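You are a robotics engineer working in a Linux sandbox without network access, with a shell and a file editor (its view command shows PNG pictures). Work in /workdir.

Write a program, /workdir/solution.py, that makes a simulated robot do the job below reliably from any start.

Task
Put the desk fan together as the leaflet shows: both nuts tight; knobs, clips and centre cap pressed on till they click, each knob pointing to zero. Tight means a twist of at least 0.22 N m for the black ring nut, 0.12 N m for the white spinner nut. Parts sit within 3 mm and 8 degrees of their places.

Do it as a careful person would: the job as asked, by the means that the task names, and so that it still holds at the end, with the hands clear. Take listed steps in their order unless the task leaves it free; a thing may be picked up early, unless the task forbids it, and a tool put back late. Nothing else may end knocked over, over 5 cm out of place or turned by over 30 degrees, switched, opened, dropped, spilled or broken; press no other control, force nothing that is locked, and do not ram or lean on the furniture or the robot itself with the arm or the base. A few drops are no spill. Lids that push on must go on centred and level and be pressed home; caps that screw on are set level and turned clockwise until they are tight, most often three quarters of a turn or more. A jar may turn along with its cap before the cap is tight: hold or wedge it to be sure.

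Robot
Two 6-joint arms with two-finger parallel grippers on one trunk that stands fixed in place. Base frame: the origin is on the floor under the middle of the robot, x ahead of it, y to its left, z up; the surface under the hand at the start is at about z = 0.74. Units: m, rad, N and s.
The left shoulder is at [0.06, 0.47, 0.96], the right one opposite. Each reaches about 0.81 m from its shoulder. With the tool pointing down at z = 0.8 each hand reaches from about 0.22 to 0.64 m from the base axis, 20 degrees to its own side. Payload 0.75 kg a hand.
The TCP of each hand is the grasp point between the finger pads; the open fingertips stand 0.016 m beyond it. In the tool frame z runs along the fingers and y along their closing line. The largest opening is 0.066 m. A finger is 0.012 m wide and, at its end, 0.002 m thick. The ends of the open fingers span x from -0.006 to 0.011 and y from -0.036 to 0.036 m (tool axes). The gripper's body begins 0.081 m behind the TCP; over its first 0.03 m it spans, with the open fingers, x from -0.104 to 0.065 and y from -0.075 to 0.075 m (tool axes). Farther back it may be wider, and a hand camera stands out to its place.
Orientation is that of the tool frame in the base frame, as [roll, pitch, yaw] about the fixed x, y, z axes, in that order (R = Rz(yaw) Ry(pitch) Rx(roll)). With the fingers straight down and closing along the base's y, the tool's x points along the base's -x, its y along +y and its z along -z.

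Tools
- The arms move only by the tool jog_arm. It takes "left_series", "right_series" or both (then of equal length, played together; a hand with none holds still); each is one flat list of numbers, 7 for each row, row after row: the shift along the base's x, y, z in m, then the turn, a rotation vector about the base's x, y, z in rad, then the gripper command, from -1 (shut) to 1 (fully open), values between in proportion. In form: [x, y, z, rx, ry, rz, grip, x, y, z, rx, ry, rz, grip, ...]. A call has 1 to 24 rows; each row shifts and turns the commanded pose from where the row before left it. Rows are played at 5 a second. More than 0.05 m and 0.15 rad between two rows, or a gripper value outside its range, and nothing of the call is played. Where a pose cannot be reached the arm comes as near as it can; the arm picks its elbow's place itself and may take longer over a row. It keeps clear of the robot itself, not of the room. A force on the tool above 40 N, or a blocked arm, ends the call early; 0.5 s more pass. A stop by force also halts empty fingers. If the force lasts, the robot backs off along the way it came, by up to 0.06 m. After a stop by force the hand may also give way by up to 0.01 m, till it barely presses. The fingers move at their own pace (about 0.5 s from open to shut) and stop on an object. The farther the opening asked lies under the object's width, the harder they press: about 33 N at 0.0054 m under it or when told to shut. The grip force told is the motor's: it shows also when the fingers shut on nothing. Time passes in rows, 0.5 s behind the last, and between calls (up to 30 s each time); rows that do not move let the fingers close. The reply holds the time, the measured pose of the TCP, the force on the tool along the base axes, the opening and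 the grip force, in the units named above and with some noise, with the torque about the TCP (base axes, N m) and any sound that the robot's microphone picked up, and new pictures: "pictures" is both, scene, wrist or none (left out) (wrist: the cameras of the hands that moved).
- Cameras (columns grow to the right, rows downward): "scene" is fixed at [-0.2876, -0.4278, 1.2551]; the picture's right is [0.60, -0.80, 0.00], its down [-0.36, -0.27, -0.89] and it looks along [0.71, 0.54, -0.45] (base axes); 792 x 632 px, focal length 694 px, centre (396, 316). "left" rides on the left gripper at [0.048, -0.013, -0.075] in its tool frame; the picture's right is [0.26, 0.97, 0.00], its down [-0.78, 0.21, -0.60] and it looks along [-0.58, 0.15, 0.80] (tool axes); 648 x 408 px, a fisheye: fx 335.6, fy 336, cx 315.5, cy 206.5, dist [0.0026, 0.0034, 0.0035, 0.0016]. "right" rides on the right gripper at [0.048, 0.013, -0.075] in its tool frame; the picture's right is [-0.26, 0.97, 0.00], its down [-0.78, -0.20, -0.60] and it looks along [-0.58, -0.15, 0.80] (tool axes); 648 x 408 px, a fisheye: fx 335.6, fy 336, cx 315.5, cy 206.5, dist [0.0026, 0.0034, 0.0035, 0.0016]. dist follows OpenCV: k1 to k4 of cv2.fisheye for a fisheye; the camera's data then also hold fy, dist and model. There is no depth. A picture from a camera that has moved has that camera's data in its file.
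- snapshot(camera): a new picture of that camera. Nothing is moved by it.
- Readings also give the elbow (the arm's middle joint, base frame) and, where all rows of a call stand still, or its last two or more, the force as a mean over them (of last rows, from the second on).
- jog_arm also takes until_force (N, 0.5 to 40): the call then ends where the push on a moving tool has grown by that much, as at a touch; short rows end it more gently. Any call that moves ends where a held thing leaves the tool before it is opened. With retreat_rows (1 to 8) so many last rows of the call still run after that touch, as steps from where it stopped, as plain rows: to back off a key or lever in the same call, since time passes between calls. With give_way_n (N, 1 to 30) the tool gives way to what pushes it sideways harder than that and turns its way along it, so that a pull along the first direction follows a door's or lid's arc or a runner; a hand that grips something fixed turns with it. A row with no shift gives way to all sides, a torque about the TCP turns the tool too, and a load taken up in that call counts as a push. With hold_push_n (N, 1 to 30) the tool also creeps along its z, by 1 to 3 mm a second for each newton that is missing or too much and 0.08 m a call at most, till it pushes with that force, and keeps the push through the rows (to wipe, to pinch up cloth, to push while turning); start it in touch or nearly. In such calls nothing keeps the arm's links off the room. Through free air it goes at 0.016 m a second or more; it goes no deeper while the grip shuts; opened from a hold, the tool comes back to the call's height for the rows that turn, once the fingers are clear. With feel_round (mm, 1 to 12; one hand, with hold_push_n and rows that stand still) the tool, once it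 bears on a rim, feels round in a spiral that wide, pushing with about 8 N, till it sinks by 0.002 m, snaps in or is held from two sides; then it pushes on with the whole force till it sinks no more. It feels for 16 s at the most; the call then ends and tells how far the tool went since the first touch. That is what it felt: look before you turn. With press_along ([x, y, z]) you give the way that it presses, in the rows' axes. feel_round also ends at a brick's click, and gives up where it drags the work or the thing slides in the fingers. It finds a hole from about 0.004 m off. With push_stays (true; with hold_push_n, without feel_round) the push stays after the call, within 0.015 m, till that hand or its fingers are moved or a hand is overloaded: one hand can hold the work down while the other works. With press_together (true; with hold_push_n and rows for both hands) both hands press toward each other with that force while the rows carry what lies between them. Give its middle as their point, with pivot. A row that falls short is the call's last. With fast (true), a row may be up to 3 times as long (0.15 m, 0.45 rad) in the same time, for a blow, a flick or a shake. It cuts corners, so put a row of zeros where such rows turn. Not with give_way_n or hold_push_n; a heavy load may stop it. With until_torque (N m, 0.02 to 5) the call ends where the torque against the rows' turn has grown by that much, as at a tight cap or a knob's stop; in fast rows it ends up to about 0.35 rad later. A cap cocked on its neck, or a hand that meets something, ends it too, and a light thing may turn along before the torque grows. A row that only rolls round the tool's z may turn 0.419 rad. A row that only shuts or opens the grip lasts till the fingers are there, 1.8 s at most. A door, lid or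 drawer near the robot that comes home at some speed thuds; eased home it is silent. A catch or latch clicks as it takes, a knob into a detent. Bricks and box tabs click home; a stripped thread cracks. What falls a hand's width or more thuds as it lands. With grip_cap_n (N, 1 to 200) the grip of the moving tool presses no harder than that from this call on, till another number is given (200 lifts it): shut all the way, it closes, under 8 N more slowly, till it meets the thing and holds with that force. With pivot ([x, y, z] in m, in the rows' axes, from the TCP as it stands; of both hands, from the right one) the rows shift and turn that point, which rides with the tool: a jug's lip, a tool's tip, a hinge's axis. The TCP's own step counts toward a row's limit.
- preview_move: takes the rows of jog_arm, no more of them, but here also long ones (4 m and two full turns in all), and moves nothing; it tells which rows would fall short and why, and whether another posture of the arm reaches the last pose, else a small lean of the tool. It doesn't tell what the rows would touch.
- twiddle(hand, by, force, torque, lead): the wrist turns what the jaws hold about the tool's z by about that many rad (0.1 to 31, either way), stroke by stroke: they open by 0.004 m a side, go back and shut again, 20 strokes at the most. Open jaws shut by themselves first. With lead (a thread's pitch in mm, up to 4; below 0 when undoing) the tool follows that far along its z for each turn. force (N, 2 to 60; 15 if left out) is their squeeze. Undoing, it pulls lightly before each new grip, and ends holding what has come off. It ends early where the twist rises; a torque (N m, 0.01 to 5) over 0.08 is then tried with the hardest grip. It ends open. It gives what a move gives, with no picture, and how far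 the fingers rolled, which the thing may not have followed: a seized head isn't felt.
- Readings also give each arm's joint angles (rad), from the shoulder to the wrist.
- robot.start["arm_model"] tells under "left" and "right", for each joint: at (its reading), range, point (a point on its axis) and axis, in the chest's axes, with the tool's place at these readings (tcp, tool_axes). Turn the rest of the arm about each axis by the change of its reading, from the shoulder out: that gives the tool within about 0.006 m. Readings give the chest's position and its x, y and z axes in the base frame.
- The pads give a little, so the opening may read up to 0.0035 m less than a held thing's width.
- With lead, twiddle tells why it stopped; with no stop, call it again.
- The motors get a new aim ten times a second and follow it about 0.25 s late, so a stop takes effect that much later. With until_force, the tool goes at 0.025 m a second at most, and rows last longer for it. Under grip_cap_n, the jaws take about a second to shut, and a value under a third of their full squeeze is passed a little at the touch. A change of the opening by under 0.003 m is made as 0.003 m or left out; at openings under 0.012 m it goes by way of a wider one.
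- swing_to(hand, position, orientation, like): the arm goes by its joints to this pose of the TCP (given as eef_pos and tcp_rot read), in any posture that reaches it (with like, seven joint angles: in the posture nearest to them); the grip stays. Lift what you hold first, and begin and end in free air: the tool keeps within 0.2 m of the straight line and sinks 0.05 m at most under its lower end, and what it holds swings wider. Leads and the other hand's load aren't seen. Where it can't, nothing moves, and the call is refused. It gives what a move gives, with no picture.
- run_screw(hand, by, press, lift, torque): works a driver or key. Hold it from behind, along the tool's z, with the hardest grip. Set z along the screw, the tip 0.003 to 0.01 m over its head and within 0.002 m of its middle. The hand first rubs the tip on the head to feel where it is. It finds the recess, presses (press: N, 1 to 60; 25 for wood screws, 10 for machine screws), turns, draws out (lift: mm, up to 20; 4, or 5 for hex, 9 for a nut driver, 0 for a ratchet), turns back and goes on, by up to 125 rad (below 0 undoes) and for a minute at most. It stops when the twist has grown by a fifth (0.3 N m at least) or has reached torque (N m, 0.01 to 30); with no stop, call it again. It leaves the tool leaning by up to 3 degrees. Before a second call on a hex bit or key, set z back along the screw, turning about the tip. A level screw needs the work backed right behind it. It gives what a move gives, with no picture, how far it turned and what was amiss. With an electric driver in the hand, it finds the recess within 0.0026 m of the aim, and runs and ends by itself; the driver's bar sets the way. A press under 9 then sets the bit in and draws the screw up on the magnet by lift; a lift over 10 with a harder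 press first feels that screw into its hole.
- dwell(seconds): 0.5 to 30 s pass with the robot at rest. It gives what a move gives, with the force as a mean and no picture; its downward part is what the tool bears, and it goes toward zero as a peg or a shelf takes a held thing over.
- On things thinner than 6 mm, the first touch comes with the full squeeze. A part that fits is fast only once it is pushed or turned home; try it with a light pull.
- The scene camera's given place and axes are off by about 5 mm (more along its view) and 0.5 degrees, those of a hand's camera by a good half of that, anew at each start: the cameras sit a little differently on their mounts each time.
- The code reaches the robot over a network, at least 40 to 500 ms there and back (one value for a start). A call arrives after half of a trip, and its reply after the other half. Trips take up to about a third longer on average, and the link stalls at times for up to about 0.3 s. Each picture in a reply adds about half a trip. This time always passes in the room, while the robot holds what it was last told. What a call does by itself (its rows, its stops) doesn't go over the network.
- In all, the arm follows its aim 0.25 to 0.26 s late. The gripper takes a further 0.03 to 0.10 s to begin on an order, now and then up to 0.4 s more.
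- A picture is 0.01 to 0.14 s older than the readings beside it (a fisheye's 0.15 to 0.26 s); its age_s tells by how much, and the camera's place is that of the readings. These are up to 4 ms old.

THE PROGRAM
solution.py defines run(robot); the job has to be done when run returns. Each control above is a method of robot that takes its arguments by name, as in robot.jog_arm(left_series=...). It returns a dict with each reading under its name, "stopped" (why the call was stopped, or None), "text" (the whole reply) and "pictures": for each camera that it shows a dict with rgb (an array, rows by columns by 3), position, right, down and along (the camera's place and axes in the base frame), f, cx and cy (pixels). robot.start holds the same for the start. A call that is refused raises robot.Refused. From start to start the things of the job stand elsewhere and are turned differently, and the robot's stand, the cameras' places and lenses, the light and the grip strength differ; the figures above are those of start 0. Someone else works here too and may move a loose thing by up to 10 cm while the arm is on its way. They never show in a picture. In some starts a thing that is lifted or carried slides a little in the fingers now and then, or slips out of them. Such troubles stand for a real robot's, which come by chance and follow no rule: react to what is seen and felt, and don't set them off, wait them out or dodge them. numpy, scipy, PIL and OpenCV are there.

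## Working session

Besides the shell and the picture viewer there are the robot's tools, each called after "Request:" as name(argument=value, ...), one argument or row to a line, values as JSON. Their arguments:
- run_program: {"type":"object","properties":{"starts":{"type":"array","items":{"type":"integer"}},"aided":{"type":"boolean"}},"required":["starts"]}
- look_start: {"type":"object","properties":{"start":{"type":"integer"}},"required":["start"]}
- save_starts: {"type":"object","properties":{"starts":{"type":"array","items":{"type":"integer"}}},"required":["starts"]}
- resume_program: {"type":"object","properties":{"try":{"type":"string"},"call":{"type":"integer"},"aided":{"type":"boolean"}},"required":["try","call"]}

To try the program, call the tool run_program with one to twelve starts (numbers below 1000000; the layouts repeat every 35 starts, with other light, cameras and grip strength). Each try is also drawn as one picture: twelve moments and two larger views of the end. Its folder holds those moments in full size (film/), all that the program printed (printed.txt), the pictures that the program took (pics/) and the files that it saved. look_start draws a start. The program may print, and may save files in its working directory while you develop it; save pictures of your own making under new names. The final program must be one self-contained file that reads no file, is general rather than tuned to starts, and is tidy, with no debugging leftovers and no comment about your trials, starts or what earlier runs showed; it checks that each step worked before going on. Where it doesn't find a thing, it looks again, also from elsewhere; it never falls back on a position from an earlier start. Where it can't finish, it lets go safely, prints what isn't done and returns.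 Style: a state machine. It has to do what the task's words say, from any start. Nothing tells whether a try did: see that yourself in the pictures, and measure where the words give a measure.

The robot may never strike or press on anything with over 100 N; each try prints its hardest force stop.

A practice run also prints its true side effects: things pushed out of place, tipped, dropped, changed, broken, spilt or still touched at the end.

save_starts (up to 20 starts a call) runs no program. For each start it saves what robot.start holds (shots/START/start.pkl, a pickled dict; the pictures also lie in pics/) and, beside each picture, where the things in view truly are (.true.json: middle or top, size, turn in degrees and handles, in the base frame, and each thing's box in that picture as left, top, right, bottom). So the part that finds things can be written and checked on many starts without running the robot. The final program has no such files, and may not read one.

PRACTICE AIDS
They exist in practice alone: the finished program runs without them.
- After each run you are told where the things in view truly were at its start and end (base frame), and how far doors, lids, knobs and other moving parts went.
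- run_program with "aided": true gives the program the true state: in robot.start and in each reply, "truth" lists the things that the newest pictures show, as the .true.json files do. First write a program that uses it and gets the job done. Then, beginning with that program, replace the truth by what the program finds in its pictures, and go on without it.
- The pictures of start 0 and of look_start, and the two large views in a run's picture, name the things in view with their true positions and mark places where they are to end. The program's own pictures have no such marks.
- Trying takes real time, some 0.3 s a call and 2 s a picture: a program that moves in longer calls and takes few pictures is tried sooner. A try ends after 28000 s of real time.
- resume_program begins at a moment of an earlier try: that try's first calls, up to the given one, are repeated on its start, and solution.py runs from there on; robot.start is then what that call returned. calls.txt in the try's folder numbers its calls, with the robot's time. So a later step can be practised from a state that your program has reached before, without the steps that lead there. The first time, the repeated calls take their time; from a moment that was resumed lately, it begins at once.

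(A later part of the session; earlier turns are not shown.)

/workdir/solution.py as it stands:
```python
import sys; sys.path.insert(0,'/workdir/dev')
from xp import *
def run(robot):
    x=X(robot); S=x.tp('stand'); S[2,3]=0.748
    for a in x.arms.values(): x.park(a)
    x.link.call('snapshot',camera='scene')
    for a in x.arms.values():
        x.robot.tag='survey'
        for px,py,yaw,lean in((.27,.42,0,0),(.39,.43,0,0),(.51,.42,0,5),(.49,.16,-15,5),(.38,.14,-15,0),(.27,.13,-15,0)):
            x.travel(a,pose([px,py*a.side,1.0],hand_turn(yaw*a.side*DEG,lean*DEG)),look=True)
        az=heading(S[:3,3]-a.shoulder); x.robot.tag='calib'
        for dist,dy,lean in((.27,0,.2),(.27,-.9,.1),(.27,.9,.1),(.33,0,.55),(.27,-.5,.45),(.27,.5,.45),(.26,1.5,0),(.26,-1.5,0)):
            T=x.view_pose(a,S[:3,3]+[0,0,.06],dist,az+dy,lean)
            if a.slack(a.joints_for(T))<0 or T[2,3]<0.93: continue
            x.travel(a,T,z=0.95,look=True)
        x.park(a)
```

```bash
cd /workdir; ls runs/010_start18 runs/011_start24 view | head -80; cat runs/010_start18/solution.py; tail -n 12 runs/010_start18/printed.txt | cut -c1-400; cat runs/011_start24/solution.py
```

```text
runs/010_start18:
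calls.txt
film
film.png
pics
printed.txt
rec.pkl
solution.py

runs/011_start24:
calls.txt
film
film.png
printed.txt
rec.pkl
solution.py

view:
a.jpg
a.png
b.jpg
c1.pkl
c2.pkl
c3.pkl
c4.pkl
cal18.pkl
cal24.pkl
grid0.jpg
grid1.jpg
grid2.jpg
k1.pkl
lay.txt
n1.pkl
n2.pkl
n3.pkl
n4.pkl
obs.pkl
p1.pkl
p2.pkl
poses.pkl
pp.pkl
r1.pkl
r13.png
r2.pkl
r3.pkl
r4.pkl
r7.png
s1.pkl
s2.pkl
t1.pkl
t2.pkl
teal.jpg
w1.pkl
w2.pkl
white.jpg
import sys; sys.path.insert(0,'/workdir/dev')
from xp import *
def run(robot):
    x=X(robot); rng=np.random.default_rng(start_no()); a=x.arms['right']; log=[]
    x.park(x.arms['left'])
    for i in range(26):
        while True:
            p=np.array([rng.uniform(.27,.55),rng.uniform(-.5,-.02),rng.uniform(.93,.99)])
            T=pose(p,hand_turn(heading(p-a.shoulder)+rng.uniform(-1,1),rng.uniform(0,.35)))
            if a.slack(a.joints_for(T))>0.12: break
        a.play(a.lead([a.joints_for(T)]),rest=2); q=a.joints
        if i<6:
            x.link.call('dwell',seconds=2); print('creep',(a.joints-q)*1e3)
        for k in range(3):
            dq=rng.choice([-1,1],6)*rng.uniform(.004,.03,6)
            a.play(a.lead([a.joints+dq]),rest=1)
creep [-0.32  1.22  0.58  1.13  0.27 -2.25]
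creep [ 0.23  0.03 -0.31 -1.12 -2.17  2.74]
creep [-0.1   1.11 -2.39 -0.01  1.28 -0.03]
creep [-0.62 -0.21  0.87  0.75  0.95  0.96]
creep [-0.26 -0.85  1.3   0.08 -0.38 -0.38]
creep [-0.03 -0.77  1.22 -1.   -2.18 -0.02]
import sys; sys.path.insert(0,'/workdir/dev')
from xp import *
def run(robot):
    x=X(robot); x.load('cal24',True); a=x.arms['right']; a.opening=FULL_GAP; x.arms['left'].opening=FULL_GAP
    x.link.call('snapshot',camera='scene')
    S=x.tp('stand'); S[2,3]=0.748; K=x.tp('timer knob'); K[2,3]=0.748
    seat=S@placed(KNOB_X,KNOB_Y,22); print(S[:3,3],yaw_of(S)/DEG,yaw_of(K)/DEG,seat[:3,3])
    best=[]
    for yaw in np.arange(-180,180,10)*DEG:
        for lean in (0,10,20):
            G=pose([0,0,0.010])@pose(rotation=hand_turn(yaw,lean*DEG))@pose([0,0,-0.011]); T=seat@G
            sl=min(a.slack(a.joints_for(P@G)) for P in(seat,K)); 
            # clearance of the body from the motor
            pts=apply(inverse(T),apply(S,np.array([(0,0,z) for z in np.arange(.09,.15,.01)])))
            d=np.linalg.norm(np.maximum(0,np.maximum(np.array([-.104,-.075,-.3])-pts,pts-np.array([.065,.075,-.081]))),axis=1).min()
            best.append((min(sl,0.3)+min(d,0.03)*10-lean*0.002,yaw,lean,G,sl,d))
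    _,yaw,lean,G,sl,d=max(best,key=lambda b:b[0]); print(yaw/DEG,lean,sl,d)
    held=x.pick(a,'timer knob',K,G,0.045); x.tt(a,'timer knob')
    T=lambda h:pose([0,0,h])@seat@inverse(held)
    v=a.view(x.travel(a,T(0.025),look=True))
    f=x.fit(v,'stand',S,(.004,.004,.003,.01,.01,.03),reach=20,blockers=[(BODIES['timer knob'],inverse(a.mount)@held)]); print('stand',difference(f.world,S)*U,f.support,f.count)
    S=f.world; seat=S@placed(KNOB_X,KNOB_Y,22)
    x.settle(a,T(0.012),quiet=False); x.tt(a,'timer knob','stand')
    x.keep=(S,held); x.save('k1')
    for h in np.arange(10,-8,-2):
        r=a.move(T(h*MM),rest=1,free=False,pace=0.005); x.say(a,f'h {h}'); print('    ',difference(a.tool@held,seat)*U)
    x.tt(a,'timer knob','stand')
    a.grip(0.045,look=True); x.say(a,'open','timer knob','stand'); a.move(pose([0,0,0.03])@a.tool,rest=2,look=True); x.say(a,'up','timer knob','stand')
```

```bash
cd /workdir; for r in 012 013 014 015 016 018 019 020 021 023 033; do echo "=== $r"; cat runs/${r}_start24/solution.py | cut -c1-330; done; grep -l -i "side effect" runs/*/printed.txt | head; ls pics start0 start0/pics
```

```text
=== 012
import sys; sys.path.insert(0,'/workdir/dev')
from xp import *
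def run(robot):
    x=X(robot); x.load('cal24',True); a=x.arms['right']; a.opening=FULL_GAP; x.arms['left'].opening=FULL_GAP
    x.link.call('snapshot',camera='scene')
    S=x.tp('stand'); S[2,3]=0.748; K=x.tp('timer knob'); K[2,3]=0.748
    seat=S@placed(KNOB_X,KNOB_Y,22); print(S[:3,3],yaw_of(S)/DEG,yaw_of(K)/DEG,seat[:3,3])
    best=[]
    for yaw in np.arange(-180,180,10)*DEG:
        for lean in (0,10,20):
            G=pose([0,0,0.010])@pose(rotation=hand_turn(yaw,lean*DEG))@pose([0,0,-0.011]); T=seat@G
            sl=min(a.slack(a.joints_for(P@G)) for P in(seat,K)); 
            # clearance of the body from the motor
            pts=apply(inverse(T),apply(S,np.array([(0,0,z) for z in np.arange(.09,.15,.01)])))
            d=np.linalg.norm(np.maximum(0,np.maximum(np.array([-.104,-.075,-.3])-pts,pts-np.array([.065,.075,-.081]))),axis=1).min()
            best.append((min(sl,0.3)+min(d,0.03)*10-lean*0.002,yaw,lean,G,sl,d))
    _,yaw,lean,G,sl,d=max(best,key=lambda b:b[0]); print(yaw/DEG,lean,sl,d)
    held=x.pick(a,'timer knob',K,G,0.045); x.tt(a,'timer knob')
    T=lambda h:pose([0,0,h])@seat@inverse(held)
    v=a.view(x.travel(a,T(0.025),look=True))
    f=x.fit(v,'stand',S,(.004,.004,.003,.01,.01,.03),reach=20,blockers=[(BODIES['timer knob'],inverse(a.mount)@held)]); print('stand',difference(f.world,S)*U,f.support,f.count)
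    S=f.world; seat=S@placed(KNOB_X,KNOB_Y,22)
    x.settle(a,T(0.012),quiet=False); x.tt(a,'timer knob','stand')
    x.keep=(S,held); x.save('k1')
    for h in np.arange(10,-8,-2):
        r=a.move(T(h*MM),rest=1,free=False,pace=0.005); x.say(a,f'h {h}'); print('    ',difference(a.tool@held,seat)*U)
    x.tt(a,'timer knob','stand')
    a.grip(0.045,look=True); x.say(a,'open','timer knob','stand'); a.move(pose([0,0,0.03])@a.tool,rest=2,look=True); x.say(a,'up','timer knob','stand')
=== 013
import sys; sys.path.insert(0,'/workdir/dev')
from xp import *
def run(robot):
    x=X(robot); x.load('k1'); a=x.arms['right']; S,held=x.keep; seat=S@placed(KNOB_X,KNOB_Y,22)
    T=lambda h:pose([0,0,h])@seat@inverse(held)
    a.move(pose([.001,.001,0])@T(.0095),rest=1); print(difference(a.tool@held,seat)*U)
    r=a.play([a.aim],rest=3,hold_push_n=15,feel_round=4); x.say(a,'feel'); print(difference(a.tool@held,seat)*U)
    x.tt(a,'timer knob','stand')
    r=a.play([a.aim],rest=10,hold_push_n=26); x.say(a,'push'); print(difference(a.tool@held,seat)*U)
    x.tt(a,'timer knob','stand')
    a.grip(0.045,look=True); x.say(a,'open','timer knob','stand'); a.aim=a.joints; a.move(pose([0,0,0.03])@a.tool,rest=2,look=True); x.say(a,'up','timer knob','stand')
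=== 014
import sys; sys.path.insert(0,'/workdir/dev')
from xp import *
from stiff import jac
KK=np.array([100,240,220,20,37,10.])
def mean(a): return np.array(a.link.latest.get(a.name+'_mean force'))
def run(robot):
    x=X(robot); x.load('k1',True); a=x.arms['right']; S,held=x.keep; seat=S@placed(KNOB_X,KNOB_Y,22); a.opening=0.045
    T=lambda h:pose([0,0,h])@seat@inverse(held)
    def pull():
        a.opening=0.04; x.settle(a,T(0.02)); x.settle(a,T(0.002)); a.grip(0,rest=6,grip_cap_n=2); x.say(a,'light')
        a.move(T(0.02),rest=2,pace=0.003,free=False); x.say(a,'pulled'); x.tt(a,'timer knob')
        a.move(T(0.003),rest=2,pace=0.004,free=False) if x.T['timer knob'][0]['centre'][2]>0.781 else None
        a.grip(0.04,grip_cap_n=200); a.move(T(0.025),rest=1)
    pull()
    a.grip(0.004); P=pose(seat[:3,3]+[0,0,.016+.016],a.tool[:3,:3])@pose([-.0025,0,0]); x.settle(a,pose([0,0,.002])@P)
    q=a.joints_for(P); J=jac(a.shoulder,q)
    for F in(5,10,15,20,25,30,0):
        a.play([q+np.mean(friction_lag(q),0)+[0,.015*(F>0),0,0,0,0]+J.T@[0,0,-F,0,0,0]/KK],rest=3,pace=0.005); x.say(a,f'F {F}'); print('    ',mean(a),difference(a.tool,P)*U)
    a.move(T(0.025),rest=1); x.tt(a,'timer knob'); pull()
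    a.opening=0.004; P=pose([.40,-.11,.748+.016],hand_turn(0.8,0)); x.travel(a,pose([0,0,.02])@P,z=0.9); a.move(pose([0,0,-.002])@P,rest=2,free=False,pace=.005)
    q=a.joints; J=jac(a.shoulder,q); base=a.aim+J.T@[0,0,-22,0,0,0]/KK; a.play([base],rest=4,pace=.005); x.say(a,'on board'); rows=[]
    for j,d in((1,.02),(2,.015),(4,.03),(0,.02),(3,.04)):
        for sg in(1,-1,1,0):
            a.play([base+np.eye(6)[j]*d*sg],rest=4); rows.append((a.aim-a.joints,mean(a),np.array(a.link.latest['right_torque']),a.joints))
    for k in range(1,len(rows)): print((rows[k][0]-rows[k-1][0])*1e3,-J.T@np.r_[rows[k][1]-rows[k-1][1],rows[k][2]-rows[k-1][2]],rows[k][1])
    a.play([q+np.mean(friction_lag(q),0)],rest=1); a.move(pose([0,0,.03])@P)
=== 015
import sys; sys.path.insert(0,'/workdir/dev')
from xp import *
def run(robot):
    x=X(robot); x.load('k1'); a=x.arms['right']; S,held=x.keep; seat=S@placed(KNOB_X,KNOB_Y,22)
    top=seat@placed(0,0,7.7)
    for off in((0,0),(.6,0),(-.6,0),(0,.6),(0,-.6),(1.1,0),(-1.1,0),(0,1.1),(0,-1.1)):
        n=x.robot.n; t=pose([off[0]*MM,off[1]*MM,0])@top; m=a.poise(held,t,3*MM); n=x.robot.n-n
        e0=difference(a.tool@held,top)*U; q=a.joints
        a.follow([a.lowered(held,top[2,3]-3.5*MM)],free=False,rest=1,pace=0.002)
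        e=difference(a.tool@held,top)*U; print(off,'calls',n,'miss',round(m*1e3,2),'above',e0[2].round(1),'->',e,(a.joints-q)*1e3)
        a.follow([q],rest=1,pace=0.003)
    x.tt(a,'timer knob')
=== 016
import sys; sys.path.insert(0,'/workdir/dev')
from xp import *
def run(robot):
    x=X(robot); x.load('k1'); a=x.arms['right']; S,held=x.keep; held0=held
    def both(S,held,t=''):
        v=a.look(); k=x.fit(v,'timer knob',a.tool@held,(.0015,.0015,.0015,.05,.05,.05),blockers=[(BODIES['stand'],inverse(v.pose)@S)])
        f=x.fit(v,'stand',S,(.002,.002,.002,.01,.01,.02),blockers=[(BODIES['timer knob'],k.where)])
        print('  ',t,'dS',difference(f.world,S)*U,round(f.support,2),'knob-seat',difference(k.world,f.world@placed(KNOB_X,KNOB_Y,22))*U,round(k.support,2),[(t['centre'],t['tilt']) for t in x.T['timer knob']])
        return f.world,inverse(a.tool)@k.world
    for off,push,al in(((0,0),6,0),((1.5,0),6,1),((0,1.5),6,0),((-1.5,1),6,1),((1,-2),4,0),((2,2),4,1)):
        top=S@placed(KNOB_X,KNOB_Y,29.7); a.poise(held,top,4*MM,tolerance=0.002); S,held=both(S,held,'poised'); top=S@placed(KNOB_X,KNOB_Y,29.7)
        a.poise(held,pose([off[0]*MM,off[1]*MM,0])@top,2*MM,tolerance=0.0006)
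        J=a.rates(a.joints,held)[:3]; d=unit(J@(J[2]*-1/JOINT_STIFFNESS)); t0=x.link.latest['time_s']
        kw={'press_along':[float(u) for u in d]} if al else {}
        r=a.play([a.aim],rest=1,hold_push_n=push,feel_round=3,**kw); print(off,push,al,'dt',round(r['time_s']-t0,1),difference(a.tool@held,top)*U,r['right_mean force'],extra(r)[:130])
        both(S,held,'in')
        if (a.tool@held)[2,3]<top[2,3]-0.0015:
            a.grip(0.036); a.aim=a.joints+np.mean(friction_lag(a.joints),0); seat=S@placed(KNOB_X,KNOB_Y,23); x.settle(a,seat@inverse(held0),n=3); held=inverse(a.tool)@seat
            S,held=both(S,held,'open'); a.grip(0,rest=3)
        a.move(pose([0,0,0.012])@a.tool,rest=1,pace=0.005)
=== 018
import sys; sys.path.insert(0,'/workdir/dev')
from xp import *
def run(robot):
    x=X(robot); x.load('w2'); a=x.arms['left']; S,_,seat=x.keep; st=BODIES['stand']+moved(BODIES['white guard'],seat); k='ring nut'
    W=x.tp(k); W[2,3]=0.748; W[:3,:3]=np.eye(3); S0=pose(S[:3,3]); az=heading(W[:3,3]-a.shoulder)
    G=top_grip(0.002,az)@pose([.0025,0,0])
    held=x.pick(a,k,W,G,0.056,sd=(.004,.004,.001,.003,.003,.001)); x.tt(a,k)
    seat=pose([0,0,.1064],rot_z(heading(S[:3,3]-a.shoulder)-az-yaw_of(S)))
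    T=lambda h:pose([0,0,h])@S@seat
    v=a.view(x.travel(a,T(0.05)@inverse(held),z=0.97,look=True)); sd=(.001,.001,.001,.02,.02,.001)
    S,held=x.both(a,k,held,S,st,seat,'high',v=v,reach=10,sd=sd)
    x.settle(a,T(0.045),held,height=.004,tolerance=.001); x.settle(a,T(0.004),held,height=.002,tolerance=.001,quiet=False)
    S,held=x.both(a,k,held,S,st,seat,'low',sd=sd)
    x.settle(a,T(0.003),held,height=.0015,tolerance=.0005,quiet=False)
    x.keep=(S,held,seat); x.save('r1')
    a.play([a.aim],rest=1,hold_push_n=4,feel_round=3); x.say(a,'feel'); print(difference(a.tool@held,T(0))*U)
    S,held=x.both(a,k,held,S,st,seat,'in',sd=sd); x.save('r2')
    for i in range(5):
        r=x.link.call('twiddle',hand='left',by=3.0,force=20,torque=0.3,lead=2.0); x.say(a,'twiddle'); print(difference(a.tool@held,T(0))*U); x.tt(a,k,'stand')
=== 019
import sys; sys.path.insert(0,'/workdir/dev')
from xp import *
def run(robot):
    x=X(robot); x.load('r2'); a=x.arms['left']; S,held,seat=x.keep; k='ring nut'
    def roll(by,step=0.4,**kw):
        n=math.ceil(abs(by)/step); z=linkage(a.shoulder,a.aim)[0][:3,2]; g=float(2*a.opening/FULL_GAP-1)
        r=x.link.call('jog_arm',left_series=[0,0,0,*map(float,z*by/n),g]*n+[0,0,0,0,0,0,g],**kw)
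        a.aim=a.joints if r['stopped'] else a.aim+np.eye(6)[5]*by
        return r
    C=S[:3,3]+[0,0,0.099+0.018]
    for i in range(8):
        a.grip(0.052,rest=1); a.relax(); roll(-2.7-a.joints[5]); 
        T=pose(C,turn_between(a.tool[:3,2],-UP)@a.tool[:3,:3]); x.settle(a,T,tolerance=.001,height=.0015)
        a.grip(0,rest=2); q=a.joints[5]; t0=x.link.latest['time_s']
        r=roll(5.3,until_torque=0.1); x.say(a,f'stroke {a.joints[5]-q:.2f}'); x.tt(a,k,'stand'); C[2]=x.T[k][0]['centre'][2]-0.005+0.0185
        if r['stopped']: break
    x.save('r3')
    for i in range(14):
        r=roll(0.03); r=a.play([a.aim],rest=3); print(i,'twist',a.joints[5].round(3),'e',((a.aim-a.joints)[5]*1e3).round(),r['left_torque'],extra(r)); x.tt(a,k,'stand')
=== 020
import sys; sys.path.insert(0,'/workdir/dev')
from xp import *
def run(robot):
    x=X(robot); x.load('r2'); a=x.arms['left']; S,held,seat=x.keep
    st=BODIES['stand']+moved(BODIES['white guard'],placed(0,0,87.8))
    S=x.screw(a,'ring nut',S,st,0.0985,0.002,0.040,8,0.33); st=st+moved(BODIES['ring nut'],placed(0,0,93.1))
    a.move(pose([0,0,.07])@a.tool); x.keep=(S,None,None); x.save('r4')
    k='spacer'; W=pose([*x.tp(k)[:2,3],0.748]); az=heading(W[:3,3]-a.shoulder)+0.8
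    held=x.pick(a,k,W,top_grip(0.0015,az),0.03,sd=(.004,.004,.001,.003,.003,.001)); x.tt(a,k)
    S,held,seat=x.thread(a,k,held,S,st,0.144,heading(S[:3,3]-a.shoulder)-az-yaw_of(S),name='s1')
    seat[2,3]=0.1064; a.move(S@seat@inverse(held),free=False,rest=2,pace=.005); x.say(a,'down'); print(difference(a.tool@held,S@seat)*U); x.tt(a,k,'stand')
    a.relax(); a.grip(0.028); a.move(pose([0,0,.06])@a.tool,rest=1,look=True); x.say(a,'up',k,'stand'); x.keep=(S,None,None); x.save('s2')
=== 021
import sys; sys.path.insert(0,'/workdir/dev')
from xp import *
def run(robot):
    x=X(robot); x.load('s2',True); a=x.arms['left']; S=x.tp('stand'); S[2,3]=0.748
    st=BODIES['stand']+moved(BODIES['white guard'],placed(0,0,87.8))+moved(BODIES['ring nut'],placed(0,0,93.1))+moved(BODIES['spacer'],placed(0,0,105))
    k='propeller'; W=x.tp(k); W[2,3]=0.748; az=heading(W[:3,3]-a.shoulder); yaw=wrap(az-yaw_of(W)+30*DEG,60*DEG); 
    G=max((top_grip(0.0135,(-30+60*i)*DEG) for i in range(6)),key=lambda G:a.slack(a.joints_for(W@G))-abs(a.joints_for(W@G)[5])*.1)
    held=x.pick(a,k,W,G,0.044); x.tt(a,k)
    yaw=heading(S[:3,3]-a.shoulder)-yaw_of(G@pose(rotation=DOWN))-yaw_of(S)
    S,held,seat=x.thread(a,k,held,S,st,0.144,yaw,name='p1',sd=(.001,.001,.001,.02,.02,.02))
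    for z in(0.134,0.124,0.1133):
        seat[2,3]=z; a.move(S@seat@inverse(held),free=False,rest=1,pace=.005); x.say(a,'down'); e=difference(a.tool@held,S@seat)*U; print(e); x.tt(a,k,'stand')
        if e[2]>5: break
    a.relax(); a.grip(0.042); a.move(pose([0,0,.05])@a.tool,rest=2,look=True); x.say(a,'up',k,'stand','spacer'); x.keep=(S,None,None); x.save('p2')
    st=st+moved(Body(BODIES[k].solids[:1]),placed(0,0,113.3))
    k='spinner nut'; t=x.T[k][0]; print(t); W=pose(np.array(t['centre'])-[0,0,.007]); az=heading(W[:3,3]-a.shoulder)
    held=x.pick(a,k,W,top_grip(0.004,az)@pose([.0025,0,0]),0.04,sd=(.004,.004,.002,.2,.2,.001)); x.tt(a,k); x.keep=(S,held,None); x.save('n1')
=== 023
import sys; sys.path.insert(0,'/workdir/dev')
from xp import *
def run(robot):
    x=X(robot); x.load('n2'); a=x.arms['left']; S,held,seat=x.keep; k='spinner nut'
    st=Body(moved(BODIES['white guard'],placed(0,0,87.8)@round_about(2)).solids)+moved(Body(BODIES['propeller'].solids[:1]+[Solid(62,(4,16),shows='')]),placed(0,0,114))
    T=lambda h:pose([0,0,h])@S@seat
    a.move(T(-.003)@inverse(held),free=False,rest=1,pace=.003); a.bear(held,2); print(difference(a.tool@held,T(0))*U); x.tt(a,k)
    a.grip(0,rest=2,grip_cap_n=8); a.roll(2.6-a.joints[5],until_torque=.08); x.say(a,'first'); x.tt(a,k,'stand','propeller')
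    z=a.tool[2,3]; a.move(pose([0,0,.004])@a.tool,free=False,rest=2); x.say(a,f'pull {(a.tool[2,3]-z)*1e3:.1f}'); a.relax(); x.tt(a,k,'stand')
    S=x.screw(a,k,S,st,.141,0.004,0.024,6,0.19,n=14); x.tt(a,k,'propeller')
    a.move(pose([0,0,.05])@a.tool,rest=2,look=True); x.keep=(S,None,None); x.save('n4')
=== 033
import sys; sys.path.insert(0,'/workdir/dev')
from xp import *
def run(robot):
    x=X(robot); a=x.arms['right']; x.park(x.arms['left'])
    x.travel(a,pose([0.36,-0.1,0.96],hand_turn(0.8,0.1))); rng=np.random.default_rng(0); a0=a.aim.copy(); out=[]
    W=np.array([0,0,0,1,1,1.]); B=np.array([1,1,1,0,0,0.])
    def series(name,M,prof,amp=6,n=12):
        E=[]
        for i in range(n):
            aim=a0+M*rng.uniform(-amp,amp,6)*1e-3
            a.play([aim-M*p*1e-3 for p in prof]+[aim],rest=1); E.append((a.joints-aim)*1e3)
        E=np.array(E); out.append((name,E)); print(name,'mean',E.mean(0).round(1),'sd',E.std(0).round(1))
    series('15',W,[15,15]); series('30',W,[30,30]); series('60',W,[60,60]); series('30 ramp',W,[30,30,20,10]); series('60 ramp',W,[60,60,30,15,7])
    series('dither',W,[30,-24,19,-15,12,-9,7,-5,3,-2]); series('dither2',W,[20,20,-16,-16,12,12,-9,-9,6,6,-3,-3])
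    series('overshoot',W,[30,30,-10])
    series('big',B*[.4,1,1,0,0,0],[50,50],4); series('big ramp',B*[.4,1,1,0,0,0],[50,50,25,12,6],4)
    pickle.dump(out,open('out.pkl','wb'))
pics:

start0:
pics

start0/pics:
000_left.json
000_left.png
000_right.json
000_right.png
000_scene.json
000_scene.png
```

```bash
cd /workdir; cat runs/026_start3/solution.py | cut -c1-330; cat runs/026_start3/printed.txt | cut -c1-260 | tail -30; cat runs/024_start24/solution.py | cut -c1-300; cat runs/027_start24/solution.py | cut -c1-300
```

```text
import sys; sys.path.insert(0,'/workdir/dev')
from xp import *
def run(robot):
    x=X(robot); a=x.arms['right']; x.park(x.arms['left'])
    x.travel(a,pose([0.36,-0.1,0.96],hand_turn(0.8,0.1)))
    q0=a.joints; P0=a.read_pose(); Z=[0,0,0,0,0,0,1]
    def series(name,f,n=8):
        Q=[];t=x.link.latest['time_s']
        for i in range(n): f(i); Q.append(np.r_[(a.joints-q0)*1e3,(a.read_pose()-P0)[:3,3]*1e3])
        Q=np.array(Q); print(name,round((x.link.latest['time_s']-t)/n,2),'sd',Q.std(0).round(1),'q4',Q[:,4].round(0))
    j=lambda rows,**k:(lambda i:x.link.call('jog_arm',right_series=rows,**k))
    series('1 row',j(Z)); series('6 rows',j(Z*6)); series('dwell',lambda i:x.link.call('dwell',seconds=1),5)
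    series('left only',lambda i:x.link.call('jog_arm',left_series=Z*2),5)
    series('pivot',j(Z*2,pivot=[0,0,0.2])); series('fast',j(Z*2,fast=True)); series('until',j(Z*2,until_force=20))
    series('giveway',j(Z*2,give_way_n=30))
    series('tiny',lambda i:x.link.call('jog_arm',right_series=[0,0,1e-5,0,0,0,1]*2))
    series('swing',lambda i:x.link.call('swing_to',hand='right',position=[float(v) for v in P0[:3,3]],orientation=[float(v) for v in Rotation.from_matrix(P0[:3,:3]).as_euler('xyz')]))
    series('1 row',j(Z))
1 row 1.11 sd [0.1 0.7 1.2 0.1 0.8 0.5 0.1 0.1 0.5] q4 [-1. -1. -2. -3. -4. -2. -2. -2.]
6 rows 2.08 sd [0.2 0.4 1.5 0.1 1.2 0.3 0.2 0.1 0.5] q4 [-1. -2. -3. -4. -2. -3. -3. -5.]
dwell 1.88 sd [0.1 0.8 0.9 0.1 1.1 0.1 0.  0.  0.1] q4 [-5. -6. -3. -3. -4.]
left only 1.28 sd [0.1 0.  0.1 0.  0.2 0.1 0.  0.  0. ] q4 [-4. -4. -4. -4. -4.]
pivot 1.29 sd [0.4 0.2 0.3 1.  0.2 0.7 0.  0.  0.1] q4 [-5. -5. -5. -5. -5. -5. -5. -5.]
fast 1.3 sd [0.1 0.4 0.5 0.1 0.8 0.1 0.1 0.1 0.2] q4 [-5. -5. -3. -3. -3. -3. -4. -4.]
until 1.29 sd [0.1 0.2 0.4 0.  0.5 0.1 0.  0.  0.2] q4 [-4. -4. -4. -5. -5. -5. -6. -6.]
giveway 1.34 sd [0.1 0.1 0.2 0.  0.2 0.1 0.  0.  0. ] q4 [-6. -6. -6. -6. -6. -6. -6. -6.]
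tiny 1.26 sd [0.1 0.1 0.2 0.  0.2 0.1 0.  0.  0. ] q4 [-6. -6. -6. -6. -6. -6. -6. -6.]
swing 1.1 sd [0.1 0.9 1.3 0.  1.3 0.9 0.1 0.  0.1] q4 [ 0.  0.  0.  0. -0.  3.  3.  3.]
1 row 1.09 sd [0.1 0.6 0.9 0.1 0.9 0.1 0.1 0.  0.1] q4 [3. 3. 2. 2. 2. 3. 3. 5.]
import sys; sys.path.insert(0,'/workdir/dev')
from xp import *
def run(robot):
    x=X(robot); x.load('n4'); x.arms['left'].opening=FULL_GAP; x.park(x.arms['left']); a=x.arms['right']; x.link.call('snapshot',camera='scene')
    S=x.tp('white guard'); S[2,3]=0.748+.0878; k='teal guard'; W=x.tp(k); W[2,3]=0.748; C=[]
    st=BODIES['white guard']+moved(Body([Solid(62,(4,16),shows='')]),placed(0,0,26))
    for ang in (45+np.arange(4)*90)*DEG:
        for lean in(0,10,20):
            G=top_grip(0.0355,ang,lean*DEG)
            for j in range(4):
                seat=placed(0,0,36.5)@round_about(90*j)
                C.append((min(.15,*(a.slack(a.joints_for(P@G)) for P in(W,pose([0,0,.06])@W,S@seat,pose([0,0,.04])@S@seat)))-lean*.002,lean,ang/DEG,j,G,seat))
    C.sort(key=lambda c:-c[0]); print([c[:4] for c in C[:3]]); _,_,_,_,G,seat=C[0]
    held=x.pick(a,k,W,G,0.036); x.tt(a,k)
    T=lambda h:pose([0,0,h])@S@seat; sd=(.001,.001,.001,.02,.02,.02)
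    v=a.view(x.travel(a,T(0.035)@inverse(held),z=0.97,look=True)); S,held=x.both(a,k,held,S,st,seat,'high',v=v,reach=20,sd=sd)
    x.settle(a,T(0.016),held,height=.002,tolerance=.001,lever=.08,quiet=False); S,held=x.both(a,k,held,S,st,seat,'low',sd=sd)
    x.settle(a,T(0.015),held,height=.0015,tolerance=.0004,lever=.08,quiet=False); S,held=x.both(a,k,held,S,st,seat,'low',sd=sd)
    x.keep=(S,held,seat); x.save('t1')
    a.move(T(0.007)@inverse(held),free=False,rest=2,pace=0.002); x.say(a,'down'); print(difference(a.tool@held,T(0))*U); S,held=x.both(a,k,held,S,st,seat,'in',sd=sd)
    a.move(T(-0.001)@inverse(held),free=False,rest=2,pace=0.002); x.say(a,'down'); print(difference(a.tool@held,T(0))*U); S,held=x.both(a,k,held,S,st,seat,'down',sd=sd)
    a.relax(); a.grip(0.036,look=True); x.say(a,'open',k); a.move(pose([0,0,0.03])@a.tool,rest=2,look=True); x.say(a,'up',k,'white guard'); x.keep=(S,held,seat); x.save('t2')
import sys; sys.path.insert(0,'/workdir/dev')
from xp import *
def run(robot):
    x=X(robot); a=x.arms['right']; x.park(x.arms['left'])
    x.travel(a,pose([0.36,-0.1,0.96],hand_turn(0.8,0.1))); out=[]
    def series(name,f,n=10):
        Q=[a.joints]
        for i in range(n): f(i); Q.append(a.joints)
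        out.append((name,np.array(Q)))
    def joint(d,rows=1,rest=1,**k):
        def f(i):
            P=linkage(a.shoulder,np.array([a.aim,a.aim+np.array(d)*1e-3]))[0]; a.aim=a.aim+np.array(d)*1e-3
            x.link.call('jog_arm',right_series=[*map(float,difference(P[1],P[0])/rows),1]*rows+[0,0,0,0,0,0,1]*rest,**k)
        return f
    series('twist 10',joint([0,0,0,0,0,10])); series('twist 3',joint([0,0,0,0,0,3])); series('twist 50',joint([0,0,0,0,0,50]))
    series('pitch 5',joint([0,0,0,0,5,0])); series('pitch 2',joint([0,0,0,0,2,0])); series('pitch 5 in 4 rows',joint([0,0,0,0,5,0],4)); series('pitch 5 rest 5',joint([0,0,0,0,5,0],1,5))
    series('pitch 5 fast',joint([0,0,0,0,5,0],fast=True)); series('pitch 5 until',joint([0,0,0,0,5,0],until_force=30))
    series('waist 3',joint([3,0,0,0,0,0])); series('roll 5',joint([0,0,0,5,0,0]))
    def swing(d):
        def f(i):
            a.aim=a.aim+np.array(d)*1e-3; P=linkage(a.shoulder,a.aim)[0]
            x.link.call('swing_to',hand='right',position=[float(v) for v in P[:3,3]],orientation=[float(v) for v in Rotation.from_matrix(P[:3,:3]).as_euler('xyz')])
        return f
    series('swing pitch 5',swing([0,0,0,0,5,0]))
    pickle.dump(out,open('out.pkl','wb'))
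```

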